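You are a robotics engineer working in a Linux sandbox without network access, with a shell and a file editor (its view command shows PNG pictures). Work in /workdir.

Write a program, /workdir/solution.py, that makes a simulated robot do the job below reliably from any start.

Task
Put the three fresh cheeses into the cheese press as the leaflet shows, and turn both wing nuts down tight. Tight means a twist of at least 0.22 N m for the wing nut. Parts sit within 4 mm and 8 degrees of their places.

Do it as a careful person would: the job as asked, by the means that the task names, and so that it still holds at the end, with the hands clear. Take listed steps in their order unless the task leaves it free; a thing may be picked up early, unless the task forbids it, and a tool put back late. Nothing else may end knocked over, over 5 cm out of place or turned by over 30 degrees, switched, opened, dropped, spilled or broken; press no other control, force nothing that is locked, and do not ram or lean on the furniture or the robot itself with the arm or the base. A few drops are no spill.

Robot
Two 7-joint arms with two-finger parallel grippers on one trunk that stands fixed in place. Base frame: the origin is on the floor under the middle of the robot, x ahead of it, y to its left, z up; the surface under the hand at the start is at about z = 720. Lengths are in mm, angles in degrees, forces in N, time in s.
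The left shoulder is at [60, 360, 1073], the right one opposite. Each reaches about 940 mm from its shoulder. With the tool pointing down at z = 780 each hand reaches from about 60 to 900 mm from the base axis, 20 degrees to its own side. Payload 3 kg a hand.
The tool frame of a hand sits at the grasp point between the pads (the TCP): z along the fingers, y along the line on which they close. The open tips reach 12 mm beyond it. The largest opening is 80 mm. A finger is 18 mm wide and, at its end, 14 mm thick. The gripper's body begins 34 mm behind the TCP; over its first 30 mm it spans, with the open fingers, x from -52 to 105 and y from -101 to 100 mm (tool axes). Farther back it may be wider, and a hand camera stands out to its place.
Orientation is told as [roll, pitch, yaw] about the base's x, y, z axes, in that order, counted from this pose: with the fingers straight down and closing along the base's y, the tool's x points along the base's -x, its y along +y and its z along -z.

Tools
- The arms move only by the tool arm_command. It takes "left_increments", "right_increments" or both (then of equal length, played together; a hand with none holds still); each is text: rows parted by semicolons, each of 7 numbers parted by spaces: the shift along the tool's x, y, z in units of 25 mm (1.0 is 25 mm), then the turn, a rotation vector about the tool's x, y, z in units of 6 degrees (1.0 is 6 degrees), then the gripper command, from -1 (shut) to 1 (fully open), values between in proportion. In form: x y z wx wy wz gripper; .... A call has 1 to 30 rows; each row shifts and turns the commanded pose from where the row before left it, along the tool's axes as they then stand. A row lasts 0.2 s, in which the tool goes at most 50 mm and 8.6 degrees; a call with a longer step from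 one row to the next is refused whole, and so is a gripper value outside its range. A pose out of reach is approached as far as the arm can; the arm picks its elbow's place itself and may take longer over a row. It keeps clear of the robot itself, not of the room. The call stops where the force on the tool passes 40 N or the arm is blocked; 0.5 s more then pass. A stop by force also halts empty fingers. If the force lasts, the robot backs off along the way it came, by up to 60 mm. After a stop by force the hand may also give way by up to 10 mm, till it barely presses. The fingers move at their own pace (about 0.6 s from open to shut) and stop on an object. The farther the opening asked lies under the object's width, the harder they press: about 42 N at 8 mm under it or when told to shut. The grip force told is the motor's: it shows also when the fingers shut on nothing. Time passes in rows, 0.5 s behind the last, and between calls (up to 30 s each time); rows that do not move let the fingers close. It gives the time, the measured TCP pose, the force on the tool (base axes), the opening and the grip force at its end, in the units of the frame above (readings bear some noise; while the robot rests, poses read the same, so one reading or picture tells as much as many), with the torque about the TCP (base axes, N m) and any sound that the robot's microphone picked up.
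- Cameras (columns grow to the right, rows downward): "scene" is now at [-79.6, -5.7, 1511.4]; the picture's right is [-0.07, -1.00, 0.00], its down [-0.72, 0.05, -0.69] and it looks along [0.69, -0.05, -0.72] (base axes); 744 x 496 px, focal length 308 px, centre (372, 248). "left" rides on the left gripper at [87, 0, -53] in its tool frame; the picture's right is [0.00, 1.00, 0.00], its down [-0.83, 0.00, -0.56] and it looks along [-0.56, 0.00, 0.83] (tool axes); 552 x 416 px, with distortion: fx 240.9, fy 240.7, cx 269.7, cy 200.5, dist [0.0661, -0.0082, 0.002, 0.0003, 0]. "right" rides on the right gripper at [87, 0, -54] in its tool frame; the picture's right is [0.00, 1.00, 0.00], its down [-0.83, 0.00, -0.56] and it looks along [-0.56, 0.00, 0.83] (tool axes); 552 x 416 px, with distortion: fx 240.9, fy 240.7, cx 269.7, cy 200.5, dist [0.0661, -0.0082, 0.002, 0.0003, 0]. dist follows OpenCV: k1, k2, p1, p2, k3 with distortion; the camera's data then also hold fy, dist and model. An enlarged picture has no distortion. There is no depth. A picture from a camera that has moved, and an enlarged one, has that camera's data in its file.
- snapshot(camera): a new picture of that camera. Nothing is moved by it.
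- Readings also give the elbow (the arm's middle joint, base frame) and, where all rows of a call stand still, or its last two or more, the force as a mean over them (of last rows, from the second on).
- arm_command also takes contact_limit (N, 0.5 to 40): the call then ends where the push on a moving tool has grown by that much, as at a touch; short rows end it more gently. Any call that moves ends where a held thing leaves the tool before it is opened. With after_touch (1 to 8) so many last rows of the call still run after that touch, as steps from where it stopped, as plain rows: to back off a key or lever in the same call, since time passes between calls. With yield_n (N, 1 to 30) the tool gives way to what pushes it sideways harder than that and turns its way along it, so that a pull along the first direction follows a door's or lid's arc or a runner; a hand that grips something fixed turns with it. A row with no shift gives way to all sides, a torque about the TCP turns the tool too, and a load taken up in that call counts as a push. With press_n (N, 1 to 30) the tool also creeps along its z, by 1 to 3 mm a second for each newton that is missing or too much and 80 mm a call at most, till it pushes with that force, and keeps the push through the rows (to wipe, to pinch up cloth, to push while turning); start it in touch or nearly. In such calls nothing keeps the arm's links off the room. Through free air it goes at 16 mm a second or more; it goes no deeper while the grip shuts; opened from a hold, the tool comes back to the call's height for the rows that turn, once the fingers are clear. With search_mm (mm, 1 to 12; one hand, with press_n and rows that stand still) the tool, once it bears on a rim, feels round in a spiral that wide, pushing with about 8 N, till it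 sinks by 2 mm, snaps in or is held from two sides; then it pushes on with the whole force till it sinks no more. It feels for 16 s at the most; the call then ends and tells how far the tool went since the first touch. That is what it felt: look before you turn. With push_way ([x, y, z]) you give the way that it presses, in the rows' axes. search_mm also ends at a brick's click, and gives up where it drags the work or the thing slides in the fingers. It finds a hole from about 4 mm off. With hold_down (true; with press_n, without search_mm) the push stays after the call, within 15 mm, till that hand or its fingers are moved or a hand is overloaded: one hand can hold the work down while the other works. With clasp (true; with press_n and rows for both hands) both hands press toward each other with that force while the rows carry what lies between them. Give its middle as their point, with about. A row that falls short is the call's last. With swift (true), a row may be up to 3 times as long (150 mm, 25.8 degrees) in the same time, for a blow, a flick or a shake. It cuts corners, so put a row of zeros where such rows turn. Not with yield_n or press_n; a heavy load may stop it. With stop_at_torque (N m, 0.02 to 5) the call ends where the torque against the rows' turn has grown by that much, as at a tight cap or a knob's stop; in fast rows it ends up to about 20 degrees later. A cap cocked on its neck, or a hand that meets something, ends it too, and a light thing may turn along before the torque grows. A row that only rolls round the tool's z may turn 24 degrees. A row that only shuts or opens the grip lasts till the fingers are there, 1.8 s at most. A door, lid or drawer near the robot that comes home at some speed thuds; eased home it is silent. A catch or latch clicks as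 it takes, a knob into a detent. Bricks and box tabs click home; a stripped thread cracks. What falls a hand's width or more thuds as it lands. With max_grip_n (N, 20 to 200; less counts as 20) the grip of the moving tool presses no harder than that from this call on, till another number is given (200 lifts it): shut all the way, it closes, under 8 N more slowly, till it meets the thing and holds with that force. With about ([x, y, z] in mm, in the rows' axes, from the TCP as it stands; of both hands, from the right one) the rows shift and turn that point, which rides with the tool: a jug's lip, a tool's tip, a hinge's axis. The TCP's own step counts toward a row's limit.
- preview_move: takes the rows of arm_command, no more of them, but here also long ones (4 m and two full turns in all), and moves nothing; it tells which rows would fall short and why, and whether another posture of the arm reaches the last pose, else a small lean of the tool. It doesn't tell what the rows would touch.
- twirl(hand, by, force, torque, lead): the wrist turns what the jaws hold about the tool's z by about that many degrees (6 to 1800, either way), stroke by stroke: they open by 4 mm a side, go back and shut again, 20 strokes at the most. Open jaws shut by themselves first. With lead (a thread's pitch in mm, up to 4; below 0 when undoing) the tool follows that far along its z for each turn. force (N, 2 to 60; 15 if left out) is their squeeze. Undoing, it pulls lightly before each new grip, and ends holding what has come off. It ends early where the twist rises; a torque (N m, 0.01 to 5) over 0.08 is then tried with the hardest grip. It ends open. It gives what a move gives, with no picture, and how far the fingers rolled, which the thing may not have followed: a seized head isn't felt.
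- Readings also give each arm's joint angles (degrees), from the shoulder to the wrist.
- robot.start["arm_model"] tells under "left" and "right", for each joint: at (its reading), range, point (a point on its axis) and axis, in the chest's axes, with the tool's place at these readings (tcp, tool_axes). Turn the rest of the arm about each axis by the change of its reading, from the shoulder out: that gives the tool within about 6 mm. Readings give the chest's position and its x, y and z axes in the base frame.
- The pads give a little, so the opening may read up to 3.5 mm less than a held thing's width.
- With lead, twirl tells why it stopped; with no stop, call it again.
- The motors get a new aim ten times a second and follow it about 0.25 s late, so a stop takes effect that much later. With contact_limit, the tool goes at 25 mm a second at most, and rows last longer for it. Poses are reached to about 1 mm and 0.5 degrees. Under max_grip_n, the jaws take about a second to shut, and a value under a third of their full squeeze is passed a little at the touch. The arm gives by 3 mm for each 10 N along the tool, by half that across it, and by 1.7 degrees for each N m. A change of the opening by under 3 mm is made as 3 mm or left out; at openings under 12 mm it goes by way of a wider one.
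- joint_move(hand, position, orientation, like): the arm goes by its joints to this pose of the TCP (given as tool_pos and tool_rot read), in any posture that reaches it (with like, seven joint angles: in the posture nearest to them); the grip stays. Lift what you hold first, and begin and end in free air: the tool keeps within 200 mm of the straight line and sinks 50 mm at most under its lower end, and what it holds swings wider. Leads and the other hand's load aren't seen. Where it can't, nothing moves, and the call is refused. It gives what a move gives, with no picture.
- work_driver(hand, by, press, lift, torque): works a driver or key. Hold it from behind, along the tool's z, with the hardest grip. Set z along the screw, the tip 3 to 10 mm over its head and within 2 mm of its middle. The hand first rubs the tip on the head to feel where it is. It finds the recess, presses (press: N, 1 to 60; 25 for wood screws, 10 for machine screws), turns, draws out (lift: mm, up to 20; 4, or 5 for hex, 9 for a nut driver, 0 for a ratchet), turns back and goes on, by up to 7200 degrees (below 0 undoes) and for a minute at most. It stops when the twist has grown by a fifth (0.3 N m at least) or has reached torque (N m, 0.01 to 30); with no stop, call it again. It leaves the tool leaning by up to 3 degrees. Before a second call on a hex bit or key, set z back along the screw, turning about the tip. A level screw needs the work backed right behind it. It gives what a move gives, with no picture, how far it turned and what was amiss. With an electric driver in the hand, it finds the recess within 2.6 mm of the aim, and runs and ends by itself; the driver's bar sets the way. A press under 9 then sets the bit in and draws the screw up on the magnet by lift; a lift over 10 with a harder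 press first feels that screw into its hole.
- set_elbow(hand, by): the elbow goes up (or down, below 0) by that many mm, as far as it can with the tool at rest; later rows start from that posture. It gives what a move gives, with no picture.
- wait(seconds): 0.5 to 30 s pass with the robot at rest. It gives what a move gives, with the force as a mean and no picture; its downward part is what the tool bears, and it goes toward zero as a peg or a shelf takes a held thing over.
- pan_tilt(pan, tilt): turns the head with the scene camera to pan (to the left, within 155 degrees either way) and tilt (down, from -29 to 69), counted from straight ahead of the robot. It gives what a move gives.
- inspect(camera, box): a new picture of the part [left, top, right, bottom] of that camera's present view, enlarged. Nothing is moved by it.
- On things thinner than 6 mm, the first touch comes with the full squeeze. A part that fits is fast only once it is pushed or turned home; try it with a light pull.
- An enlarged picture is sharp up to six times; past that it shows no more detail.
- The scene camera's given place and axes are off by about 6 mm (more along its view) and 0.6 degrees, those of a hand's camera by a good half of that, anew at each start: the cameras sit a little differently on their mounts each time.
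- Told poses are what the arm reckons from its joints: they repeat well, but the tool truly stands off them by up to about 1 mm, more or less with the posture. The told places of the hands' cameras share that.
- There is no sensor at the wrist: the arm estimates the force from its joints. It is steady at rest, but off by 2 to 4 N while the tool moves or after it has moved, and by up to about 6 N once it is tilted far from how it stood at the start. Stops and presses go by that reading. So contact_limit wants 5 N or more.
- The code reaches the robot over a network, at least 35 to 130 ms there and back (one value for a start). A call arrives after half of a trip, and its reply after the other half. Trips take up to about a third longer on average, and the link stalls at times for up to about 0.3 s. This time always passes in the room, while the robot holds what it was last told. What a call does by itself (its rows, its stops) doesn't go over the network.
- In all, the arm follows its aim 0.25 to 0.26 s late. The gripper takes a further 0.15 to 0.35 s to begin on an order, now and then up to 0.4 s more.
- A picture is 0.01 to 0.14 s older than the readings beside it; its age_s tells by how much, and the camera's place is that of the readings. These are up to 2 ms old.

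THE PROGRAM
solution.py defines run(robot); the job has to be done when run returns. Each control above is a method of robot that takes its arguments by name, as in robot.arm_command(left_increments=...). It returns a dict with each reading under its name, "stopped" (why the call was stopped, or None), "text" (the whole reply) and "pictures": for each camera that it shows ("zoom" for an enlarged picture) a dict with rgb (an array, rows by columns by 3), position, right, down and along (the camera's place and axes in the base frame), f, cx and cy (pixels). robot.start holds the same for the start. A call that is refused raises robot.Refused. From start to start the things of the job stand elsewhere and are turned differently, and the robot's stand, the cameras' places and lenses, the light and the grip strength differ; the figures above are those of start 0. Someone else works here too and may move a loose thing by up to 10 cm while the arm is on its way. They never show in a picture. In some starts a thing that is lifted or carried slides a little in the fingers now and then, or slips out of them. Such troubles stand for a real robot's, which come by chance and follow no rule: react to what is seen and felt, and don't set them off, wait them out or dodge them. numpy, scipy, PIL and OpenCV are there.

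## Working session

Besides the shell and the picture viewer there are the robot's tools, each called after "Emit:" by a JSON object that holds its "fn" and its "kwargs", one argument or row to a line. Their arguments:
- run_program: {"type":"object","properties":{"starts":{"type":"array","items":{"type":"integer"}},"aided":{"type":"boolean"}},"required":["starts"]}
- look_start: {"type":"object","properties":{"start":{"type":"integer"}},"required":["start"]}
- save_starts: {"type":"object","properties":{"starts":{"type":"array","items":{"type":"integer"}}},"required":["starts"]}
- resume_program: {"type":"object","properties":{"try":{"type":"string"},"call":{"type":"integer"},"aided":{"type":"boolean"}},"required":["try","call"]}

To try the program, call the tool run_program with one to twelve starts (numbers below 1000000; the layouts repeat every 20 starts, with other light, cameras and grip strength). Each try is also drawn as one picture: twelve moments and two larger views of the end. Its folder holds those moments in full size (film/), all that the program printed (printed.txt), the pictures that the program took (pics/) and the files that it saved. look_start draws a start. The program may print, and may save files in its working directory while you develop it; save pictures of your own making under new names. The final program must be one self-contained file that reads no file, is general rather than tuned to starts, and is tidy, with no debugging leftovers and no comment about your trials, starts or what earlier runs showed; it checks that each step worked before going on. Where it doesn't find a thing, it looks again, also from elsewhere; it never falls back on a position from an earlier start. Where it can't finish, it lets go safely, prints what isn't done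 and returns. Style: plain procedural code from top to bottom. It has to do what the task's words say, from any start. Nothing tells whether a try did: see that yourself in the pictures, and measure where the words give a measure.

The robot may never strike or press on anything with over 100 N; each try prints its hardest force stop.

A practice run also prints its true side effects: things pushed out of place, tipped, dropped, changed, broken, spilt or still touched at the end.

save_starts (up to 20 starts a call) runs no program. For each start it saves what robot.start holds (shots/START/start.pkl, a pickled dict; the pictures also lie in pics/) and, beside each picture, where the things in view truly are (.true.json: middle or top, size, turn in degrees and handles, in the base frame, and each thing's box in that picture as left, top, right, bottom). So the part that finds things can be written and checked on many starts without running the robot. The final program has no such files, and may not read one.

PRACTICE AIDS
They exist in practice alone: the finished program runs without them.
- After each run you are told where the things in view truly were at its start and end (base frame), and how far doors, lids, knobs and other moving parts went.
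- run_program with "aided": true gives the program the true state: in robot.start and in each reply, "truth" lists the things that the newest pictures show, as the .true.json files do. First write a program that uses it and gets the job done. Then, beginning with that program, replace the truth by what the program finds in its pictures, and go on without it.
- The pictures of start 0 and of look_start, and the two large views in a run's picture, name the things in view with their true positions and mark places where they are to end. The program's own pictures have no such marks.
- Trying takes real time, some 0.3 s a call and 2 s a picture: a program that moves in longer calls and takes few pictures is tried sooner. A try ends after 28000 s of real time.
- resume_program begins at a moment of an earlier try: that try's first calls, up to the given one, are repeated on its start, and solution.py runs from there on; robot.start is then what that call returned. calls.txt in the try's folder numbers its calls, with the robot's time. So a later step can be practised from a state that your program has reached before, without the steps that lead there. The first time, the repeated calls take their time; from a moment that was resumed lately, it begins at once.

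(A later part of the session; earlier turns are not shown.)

View /workdir/a.png

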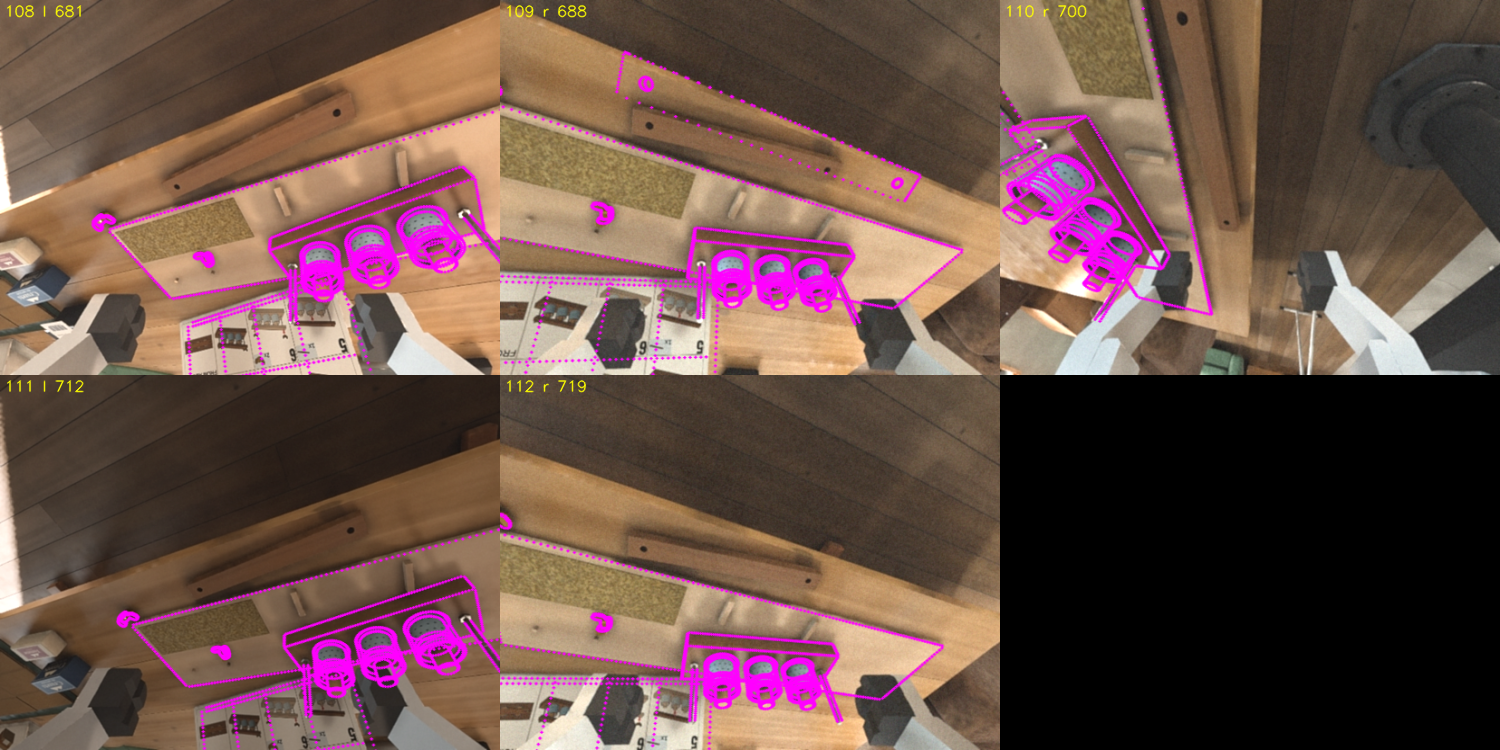

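```bash
cd /workdir; ls; wc -l src/*; cat mk.sh; cat src/p1_geometry.py src/p2_shapes.py src/p3_motion.py
```

```text
a.png
all.txt
b.png
bak
c.png
dev
m_scene.png
mk.sh
pics
runs
shots
solution.py
src
start0
   71 src/dbg.py
   17 src/e_a.py
   16 src/e_b.py
   23 src/e_c.py
   23 src/e_data.py
   32 src/e_m.py
   10 src/e_n.py
   83 src/p1_geometry.py
  219 src/p2_shapes.py
  209 src/p3_motion.py
  270 src/p4_vision.py
  287 src/p5_find.py
  348 src/p6_handle.py
  130 src/p7_steps.py
  151 src/p8_nuts.py
   72 src/p9_main.py
 1961 total
#!/bin/bash
# mk.sh [extra files]: builds solution.py from the parts plus the given extras
cd /workdir/src; cat p[0-9]*.py "$@" > ../solution.py; python3 -c "import ast;ast.parse(open('/workdir/solution.py').read())"
"""Fills the cheese press as its leaflet shows and turns both wing nuts down tight.

Poses are 4 x 4 matrices in the base frame; lengths are in mm and angles in degrees.
Every thing is found by fitting the edges of its shape to the cameras' pictures.
"""
from functools import lru_cache, partial
from itertools import product
from types import SimpleNamespace

import cv2
import numpy as np
from numpy.linalg import inv, norm
from scipy.spatial.transform import Rotation

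X, Y, Z = np.eye(3)
DOWN = np.diag([-1.0, 1.0, -1.0, 1.0])
HANDS = ("left", "right")
SIDE = {"left": 1, "right": -1}
OTHER = {"left": "right", "right": "left"}

world = SimpleNamespace()


class Trouble(Exception):
    """A step did not work out."""


# ---------------------------------------------------------------- poses

def unit(vector):
    return vector / np.maximum(norm(vector, axis=-1, keepdims=True), 1e-9)


def shift(offset):
    pose = np.eye(4)
    pose[:3, 3] = offset
    return pose


def turn(vector):
    """The rotation about a vector by as many degrees as it is long."""
    pose = np.eye(4)
    pose[:3, :3] = cv2.Rodrigues(np.radians(vector))[0]
    return pose


def turn_about(point, vector):
    return shift(point) @ turn(vector) @ shift(-point)


def turn_of(pose):
    return Rotation.from_matrix(pose[:3, :3]).as_rotvec(degrees=True)


def turn_between(start, end):
    """The shortest rotation vector that takes one direction to another."""
    (a, b, c), (x, y, z) = start, end
    axis = np.array([b * z - c * y, c * x - a * z, a * y - b * x])
    sine = np.sqrt(axis @ axis)
    return axis * (np.degrees(np.arctan2(sine, start @ end)) / max(sine, 1e-9))


def apply(pose, points):
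    return np.asarray(points, float) @ pose[:3, :3].T + pose[:3, 3]


def heading(vector):
    return np.degrees(np.arctan2(vector[1], vector[0]))


def bearing(degrees):
    return turn(degrees * Z)[:3, 0]


def wrap(degrees, period=360):
    return (degrees + period / 2) % period - period / 2


def lean(pose):
    """How far the pose's z axis is off the upright."""
    return np.degrees(np.arctan2(np.hypot(pose[0, 2], pose[1, 2]), pose[2, 2]))


# ---------------------------------------------------------------- shapes
# A shape's origin is the middle of its foot. Its edges are rows of a point and a direction,
# as seen from an eye; its gap tells how far points lie outside it.

RECESSES = (-78.0, 0.0, 78.0)
RODS = (-128.0, 128.0)
RECESS_FLOOR, BED_TOP, BEAM_SEAT, NUT_SEAT, ROD_TOP = 26.0, 32.0, 112.0, 130.0, 144.0
MOULD_FLOOR = 4.0
SEAT = {"mould": RECESS_FLOOR, "cheese": 30.0, "follower": 70.0}
HEIGHT = {"mould": 62.0, "cheese": 40.0, "follower": 42.0, "beam": 18.0, "nut": 22.0,
          "bed": BED_TOP, "rods": ROD_TOP, "board": 10.0, "leaflet": 265.0}
RADIUS = {"mould": 43.0, "cheese": 33.0, "follower": 34.0, "beam": 150.0, "nut": 24.0,
          "bed": 185.0, "board": 440.0, "leaflet": 270.0}
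GIRTH = {"mould": 30.0, "cheese": 25.5, "follower": 26.0, "nut": 9.5}
WING = np.array([(8.6, 2.7), (17, 5), (21, 14), (19, 22), (12.2, 22), (7.2, 11)])
WING_HALF = 1.8
BOARD_BOXES = np.array([[-112, -425, -20, 112, 425, 10], [-100, -415, 0, -10, -161, 12],
                        [-100, -90, 0, -44, -80, 22], [-100, 80, 0, -44, 90, 22],
                        [52, -283, 0, 58, -277, 20], [52, -373, 0, 58, -367, 20]], float).reshape(-1, 2, 3)
FINGER_EDGES = np.array([
    [8.95, 9.45, 9.5, 9.16, 9.45, -5.55], [8.74, 14.51, 8.88, 9.15, 14.43, -6.0],
    [8.71, 8.03, -6.19, -9.17, 8.05, -6.17], [9.44, 7.86, -6.24, 10.22, 17.63, -22.44],
    [-8.92, 7.95, -6.03, -9.52, 16.2, -21.02], [9.19, 15.61, -6.04, 10.58, 24.0, -20.81],
    [8.54, 2.01, 9.62, 8.68, 12.5, 9.78], [8.74, 1.0, -5.55, 8.73, 7.0, -5.57],
    [-9.01, 2.01, -5.49, -9.07, 7.0, -5.6]]).reshape(-1, 2, 3)
FINGER_BOXES = np.array([[-6, 0, 9, 6, 14, 12], [-9, 0, -6, 9, 14, 9], [-10, 4, -14, 10, 20, -6],
                         [-11, 10, -34, 11, 27, -14]], float).reshape(-1, 2, 3)
BODY_BOXES = np.array([[-19, -101, -110, 19, 101, -34], [-52, -17, -81, -19, 17, -44],
                       [75, -15, -83, 109, 15, -50], [19, -8, -100, 80, 8, -68],
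                       [-42, -42, -260, 42, 42, -110]], float).reshape(-1, 2, 3)


def ring(radius, z, y=0.0, spacing=3.5):
    angle = np.linspace(0, 2 * np.pi, max(12, int(2 * np.pi * radius / spacing)), endpoint=False)
    cos, sin, zero = np.cos(angle), np.sin(angle), 0 * angle
    return np.c_[radius * cos, y + radius * sin, z + zero, -sin, cos, zero]


def line(start, end, spacing=3.5):
    start, along = np.array(start, float), np.subtract(end, start)
    count = max(2, int(norm(along) / spacing))
    share = (np.arange(count)[:, None] + 0.8) / (count + 0.6)
    return np.c_[start + share * along, np.tile(unit(along), (count, 1))]


def flanks(eye, radius, low, high, y=0.0, spacing=3.5):
    """The two outlines of an upright cylinder."""
    sight = eye[:2] - (0, y)
    half = np.arccos(min(1.0, radius / max(norm(sight), 1e-6)))
    feet = [(radius * np.cos(a), y + radius * np.sin(a))
            for a in np.arctan2(sight[1], sight[0]) + np.array([half, -half])]
    return np.vstack([line((*foot, low), (*foot, high), spacing) for foot in feet])


def outline(corners, spacing):
    return np.vstack([line(a, b, spacing) for a, b in zip(corners, np.roll(corners, -1, axis=0))])


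def block_edges(half_x, half_y, height, long_spacing, short_spacing):
    corners = np.array([(1, 1, 0), (-1, 1, 0), (-1, -1, 0), (1, -1, 0)]) * (half_x, half_y, 0)
    edges = [line(corners[i - 1] + z * Z, corners[i] + z * Z, short_spacing if i % 2 else long_spacing)
             for i in range(4) for z in (0, height)]
    return np.vstack(edges + [line(corner, corner + height * Z) for corner in corners])


@lru_cache(maxsize=None)
def fixed_edges(kind):
    if kind == "mould":
        edges = [ring(30, 62), ring(26.6, 62), ring(26.6, MOULD_FLOOR), ring(30, 3)]
    elif kind == "cheese":
        edges = [ring(22.5, 40), ring(25.5, 36), ring(25.5, 4), ring(22.5, 0)]
    elif kind == "follower":
        edges = [ring(26, 10), ring(26, 3), ring(12, 10), ring(12, 41, spacing=2), ring(11, 42)]
    elif kind == "beam":
        edges = [block_edges(16, 148, 18, 10, 2.5)] + [ring(4.9, z, y, 1.1) for y in RODS for z in (0, 18)]
    elif kind == "rods":
        edges = [ring(radius, z, y, 0.8) for y in RODS for radius, z in ((2.9, ROD_TOP), (4, ROD_TOP - 1.3))]
    elif kind == "bed":
        edges = [block_edges(48, 148, BED_TOP, 4, 4)] + [ring(31, BED_TOP, y) for y in RECESSES]
    elif kind == "nut":
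        edges = [ring(radius, z, spacing=2) for radius in (9, 4.3) for z in (0, 11)]
        edges += [outline([(side * x, face * WING_HALF, z) for x, z in WING], 2)
                  for side in (1, -1) for face in (1, -1)]
    elif kind == "board":
        edges = [outline([(112, 425, 10), (-112, 425, 10), (-112, -425, 10), (112, -425, 10)], 8)]
    else:
        foot, up = np.array([-96.0, 0, 0]), np.array([138.0, 0, 265]) / 300
        edges = [line(foot + h * up - 200 * Y, foot + h * up + 200 * Y, 10) for h in (0, 10, 141, 273, 300)]
        edges += [line(foot + y * Y, foot + y * Y + 273 * up, 10) for y in (-210, -100, 0, 100, 210)]
    return np.vstack(edges)


def shape_edges(kind, eye):
    edges = [fixed_edges(kind)]
    if kind == "mould":
        edges += [flanks(eye, 30, 3, 62)]
    elif kind == "cheese":
        edges += [flanks(eye, 25.5, 4, 36)]
    elif kind == "follower":
        edges += [flanks(eye, 12, 10, 41, spacing=2.5), flanks(eye, 26, 3, 10)]
    elif kind == "nut":
        edges += [flanks(eye, 9, 0, 11, spacing=1.5)]
    elif kind == "bed":
        edges += [flanks(eye, 4, BED_TOP + 10, ROD_TOP - 2, y) for y in RODS]
    elif kind == "rods":
        edges += [flanks(eye, 4, ROD_TOP - 40, ROD_TOP - 1.3, y, 2) for y in RODS]
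    return np.vstack(edges)


def box_gap(points, low, high):
    x, y, z = (np.maximum(low[i] - points[..., i], points[..., i] - high[i]) for i in range(3))
    outside = np.sqrt(np.maximum(x, 0) ** 2 + np.maximum(y, 0) ** 2 + np.maximum(z, 0) ** 2)
    return outside + np.minimum(np.maximum(np.maximum(x, y), z), 0)


def round_gap(points, heights, radii, y=0.0):
    z = points[..., 2]
    out = np.hypot(points[..., 0], points[..., 1] - y) - np.interp(z, heights, radii)
    up = np.maximum(heights[0] - z, z - heights[-1])
    return np.hypot(np.maximum(out, 0), np.maximum(up, 0)) + np.minimum(np.maximum(out, up), 0)


def shape_gap(kind, points):
    if kind == "mould":
        return np.maximum(round_gap(points, (0, 3, 62), (28, 30, 30)),
                          -round_gap(points, (MOULD_FLOOR, 99), (26.6, 26.6)))
    if kind == "cheese":
        return round_gap(points, (0, 4, 36, 40), (22.5, 25.5, 25.5, 22.5))
    if kind == "follower":
        return np.minimum(round_gap(points, (0, 3, 10), (24, 26, 26)),
                          round_gap(points, (5, 41, 42), (12, 12, 11)))
    if kind == "board":
        return np.min([box_gap(points, *box) for box in BOARD_BOXES], axis=0)
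    half = np.abs(points * (1, 1, 0)) + points * Z
    if kind == "beam":
        return np.maximum(box_gap(half, (-16, -148, 0), (16, 148, 18)),
                          -round_gap(half, (-9, 27), (4.9, 4.9), RODS[1]))
    if kind == "bed":
        gap = box_gap(half, (-48, -148, 0), (48, 148, BED_TOP))
        for y in RECESSES[1:]:
            gap = np.maximum(gap, -round_gap(half, (RECESS_FLOOR, 60), (31, 31), y))
        return np.minimum(gap, shape_gap("rods", points))
    if kind == "rods":
        return round_gap(half, (0, ROD_TOP - 1.3, ROD_TOP), (4, 4, 2.9), RODS[1])
    if kind == "nut":
        sides = unit(np.roll(WING, -1, axis=0) - WING) @ [[0, -1], [1, 0]]
        wing = (half[..., ::2] @ sides.T - (sides * WING).sum(1)).max(-1)
        hub = np.maximum(round_gap(half, (0, 11), (9, 9)), -round_gap(half, (-9, 20), (4.3, 4.3)))
        return np.minimum(hub, np.maximum(wing, half[..., 1] - WING_HALF))
    face = (points - (-96, 0, 0)) @ unit(np.array([-265.0, 0, 138]))
    return np.maximum(face, box_gap(points, (-96, -210, 0), (96, 210, 265)))


@lru_cache(maxsize=None)
def inner_points(kind):
    """Points spread through the inside of a shape."""
    edges = fixed_edges(kind)[:, :3]
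    points = np.random.default_rng(0).uniform(edges.min(0), edges.max(0), (8000, 3))
    if kind == "nut":
        points[::2, 1] /= 9
    return points[shape_gap(kind, points) < -0.7][:150]


def finger_boxes(width):
    boxes = FINGER_BOXES + (0, width / 2, 0)
    return np.concatenate([boxes, np.sort(boxes * (1, -1, 1), axis=1)])


def finger_edges(width):
    return np.vstack([line(*(ends + width / 2 * Y) * (1, side, 1), 1.5)
                      for ends in FINGER_EDGES for side in (1, -1)])


def box_skin(boxes, spacing):
    """Points that cover the faces of boxes."""
    skins = []
    for low, high in boxes:
        ticks = [np.linspace(a, b, int(np.ceil((b - a) / spacing)) + 1) for a, b in zip(low, high)]
        grid = np.stack(np.meshgrid(*ticks), axis=-1).reshape(-1, 3)
        skins.append(grid[(np.isclose(grid, low) | np.isclose(grid, high)).any(1)])
    return np.vstack(skins)


@lru_cache(maxsize=None)
def hand_skin(width):
    """Points on the fingers, and points on the rest of the hand."""
    fingers = finger_boxes(width)
    tips = fingers[:, 0, 2] >= -6
    return (np.vstack([box_skin(fingers[tips], 4), box_skin(fingers[~tips], 9)]),
            np.vstack([box_skin(BODY_BOXES[:-1], 10), box_skin(BODY_BOXES[-1:], 25)]))


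def make_thing(kind, pose):
    return SimpleNamespace(kind=kind, pose=pose, placed=False, hand=None, grasp=None)


def middle(kind, pose):
    return apply(pose, HEIGHT[kind] / 2 * Z)


def gap_to(thing, points):
    return shape_gap(thing.kind, apply(inv(thing.pose), points))


def things_of(kind, placed=None):
    return [thing for thing in world.things if thing.kind == kind and placed in (None, thing.placed)]


def the(kind):
    return things_of(kind)[0]


def lose(thing, why):
    """Forgets where a thing is, so that it is looked for anew."""
    world.things = [other for other in world.things if other is not thing]
    world.lost_at = middle(thing.kind, thing.pose)
    raise Trouble(why)


# ---------------------------------------------------------------- arms

SHOULDER = {hand: np.array([60.0, 360.0 * SIDE[hand], 1073.0]) for hand in HANDS}
LONGEST_STRETCH, STEEPEST = 712.0, 62.0
WRIST_MIDDLE, WRIST_TRAVEL = 45.0, 164.0


def command(name, **arguments):
    """Calls the robot and keeps its newest readings."""
    try:
        reply = getattr(world.robot, name)(**arguments)
    except world.robot.Refused as refusal:
        raise Trouble(f"the robot refused {name}: {refusal}")
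    if "left_tool_pos" in reply:
        world.reading = reply
        for thing in world.things:
            if thing.hand:
                thing.pose = tool(thing.hand) @ thing.grasp
    return reply


def tool(hand):
    pose = shift(world.reading[hand + "_tool_pos"])
    pose[:3, :3] = Rotation.from_euler("xyz", world.reading[hand + "_tool_rot"], degrees=True).as_matrix()
    return pose @ DOWN


def opening(hand):
    return world.reading[hand + "_gripper_width"]


def load_of(hand):
    return next((thing for thing in world.things if thing.hand == hand), None)


def nearer_hand(point):
    return min(HANDS, key=lambda hand: norm(point - SHOULDER[hand]))


def attitude(hand, pose):
    """The tool's swing from straight down, its yaw, and the wrist's roll from the middle of its travel."""
    swing = turn_between(-Z, pose[:3, 2])
    easy = heading(pose[:3, 3] - SHOULDER[hand]) - SIDE[hand] * WRIST_MIDDLE
    roll = wrap(heading(-(turn(-swing) @ pose)[:3, 0]) - easy)
    return swing, easy + roll, roll


def wrist(hand, pose):
    """Where the wrist's middle lies for a pose of the tool."""
    back = apply(pose, -207 * Z)
    inward = apply(turn(turn_between(-Z, pose[:3, 2])), unit((SHOULDER[hand] - back) * (1, 1, 0)))
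    return back + 88 * inward


def stretch(hand, pose):
    return norm(wrist(hand, pose) - SHOULDER[hand])


def glide(hand, start, end, step=40.0, angle=8.0):
    """Poses along a straight line, eased at both ends, that keep the wrist within its travel."""
    (swing, yaw, _), (last_swing, last_yaw, _) = attitude(hand, start), attitude(hand, end)
    way = end[:3, 3] - start[:3, 3]
    count = int(np.ceil(max(norm(way) / step, (norm(last_swing - swing) + abs(last_yaw - yaw)) / angle)))
    weights = np.r_[0.5, np.ones(count - 1), 0.5] if count > 2 else np.ones(max(count, 1))
    return [shift(start[:3, 3] + share * way) @ turn(swing + share * (last_swing - swing))
            @ turn((yaw + share * (last_yaw - yaw)) * Z) @ DOWN
            for share in np.cumsum(weights) / weights.sum()]


def rows_along(hand, poses):
    grip = world.jaws[hand] / 40 - 1
    steps = [inv(a) @ b for a, b in zip(poses, poses[1:])]
    rows = [(*step[:3, 3] / 25, *turn_of(step) / 6, grip) for step in steps]
    return {hand + "_increments": ";".join(" ".join(f"{value:.4f}" for value in row) for row in rows)}


def follow(hand, path, **options):
    """Plays a list of poses; returns why the arm stopped early, or None."""
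    poses = [tool(hand)] + path
    for first in range(0, len(path), 30):
        stopped = command("arm_command", **rows_along(hand, poses[first:first + 31]), **options)["stopped"]
        if stopped:
            return stopped
    return None


def move(hand, goal, step=40.0, **options):
    return follow(hand, glide(hand, tool(hand), goal, step), **options)


def settle(hand, goal, within=0.35):
    """Steps up to a pose until the arm reads as standing on it."""
    for _ in range(4):
        error = inv(tool(hand)) @ goal
        if norm(error[:3, 3]) < within and norm(turn_of(error)) < 0.6 * within:
            break
        move(hand, goal, 10)


def in_reach(hand, goals):
    """Asks the robot whether the arm can pass through these poses."""
    poses = [tool(hand)]
    for goal in goals:
        poses += glide(hand, poses[-1], goal, 400, 50)
    poses = poses if len(poses) <= 31 else poses[:1] + poses[:0:-2][::-1]
    try:
        return "fall short" not in command("preview_move", **rows_along(hand, poses))["text"]
    except Trouble:
        return False


def set_jaws(hand, width, force=200):
    world.jaws[hand] = width
    command("arm_command", **rows_along(hand, [np.eye(4)] * 4), max_grip_n=force)


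# ---------------------------------------------------------------- room for the hand

def gaps_around(points, ignore=()):
    """The least gap from some points to the table and to each thing near them; there is no room under the beam."""
    gaps = [points[:, 2].min() - world.table]
    for thing in world.things:
        if thing.hand is None and not any(thing is other for other in ignore):
            near = norm(points - middle(thing.kind, thing.pose), axis=1) < RADIUS[thing.kind] + 40
            near &= points[:, 2] < world.table + {"board": 50, "leaflet": 305}.get(thing.kind, 200)
            if thing.kind == "beam" and thing.placed:
                gaps.append(box_gap(apply(inv(thing.pose), points), (-16, -148, -BEAM_SEAT), (16, 148, 18)).min())
            elif near.any():
                gaps.append(gap_to(thing, points[near]).min())
    return np.array(gaps)


def pose_cost(hand, pose, width, ignore=(), finger_room=0.4):
    """How awkward a pose is for a hand: infinite where it is out of reach or would touch something."""
    swing = 180 - lean(pose)
    if swing > STEEPEST:
        return np.inf
    fingers, body = (apply(pose, skin) for skin in hand_skin(round(width)))
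    if min(fingers[:, 2].min() - finger_room, body[:, 2].min() - 4) < world.table:
        return np.inf
    roll = attitude(hand, pose)[2]
    spare_reach, spare_roll = LONGEST_STRETCH - stretch(hand, pose), WRIST_TRAVEL - 12 - abs(roll)
    if spare_reach < 0 or spare_roll < 0:
        return np.inf
    finger_gaps, body_gaps = gaps_around(fingers, ignore), gaps_around(body)
    if finger_gaps.min() < finger_room or body_gaps.min() < 4:
        return np.inf
    low = body[body[:, 2] < world.table + 220]
    beyond = np.max(np.abs(apply(inv(world.middle), low)[:, :2] - (-100, 0)) - (230, 560), initial=0)
    return (np.exp(-finger_gaps / 3).sum() + 4 * np.exp(-body_gaps / 7).sum() + beyond / 40
            + np.exp(-spare_reach / 12) + np.exp(-spare_roll / 20) + abs(roll) / 600 + (swing / 50) ** 2)


def free_room(hand, pose, ignore=()):
    """The least gap between the hand, with what it holds, and the things around."""
    points = list(hand_skin(round(opening(hand))))
    load = load_of(hand)
    if load:
        points.append(apply(load.grasp, fixed_edges(load.kind)[:, :3]))
    return gaps_around(apply(pose, np.vstack(points)), ignore).min()


def route(hand, goal):
    """The corners of the lowest way to a pose that passes over everything."""
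    start = tool(hand)
    wanted = min(14, free_room(hand, start) - 1, free_room(hand, goal) - 1)
    lowest = max(start[2, 3], goal[2, 3])
    if norm((goal - start)[:2, 3]) > 30:
        lowest = max(lowest, world.table + (125 if load_of(hand) else 105))
    for height in np.arange(lowest, max(lowest + 1, world.table + 320), 15):
        corners = [shift((height - pose[2, 3]) * Z) @ pose for pose in (start, goal)]
        if all(free_room(hand, pose) >= wanted for pose in glide(hand, *corners, 20, 10)):
            break
    return corners + [goal]


def squeezing(hand):
    return world.reading[hand + "_finger_force"] > 0.8 and opening(hand) > 2


def check_load(hand):
    load = load_of(hand)
    if load and not squeezing(hand):
        lose(load, f"the {load.kind} has slipped out of the {hand} hand")


def travel(hand, goal):
    """Brings the hand through free air to a pose."""
    for _ in range(2):
        path = [tool(hand)]
        for corner in route(hand, goal):
            if not np.allclose(corner, path[-1], atol=1e-3):
                path += glide(hand, path[-1], corner, 30 if load_of(hand) else 40)
        stopped = follow(hand, path[1:])
        check_load(hand)
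        error = inv(tool(hand)) @ goal
        if norm(error[:3, 3]) < 5 and norm(turn_of(error)) < 3:
            return
        if stopped:
            move(hand, shift(30 * Z) @ tool(hand))
    raise Trouble(f"the {hand} hand does not get to its place")


def park(hand):
    goal = shift((430, 500 * SIDE[hand], 1020)) @ DOWN
    if norm((goal - tool(hand))[:3, 3]) > 10:
        travel(hand, goal)
```

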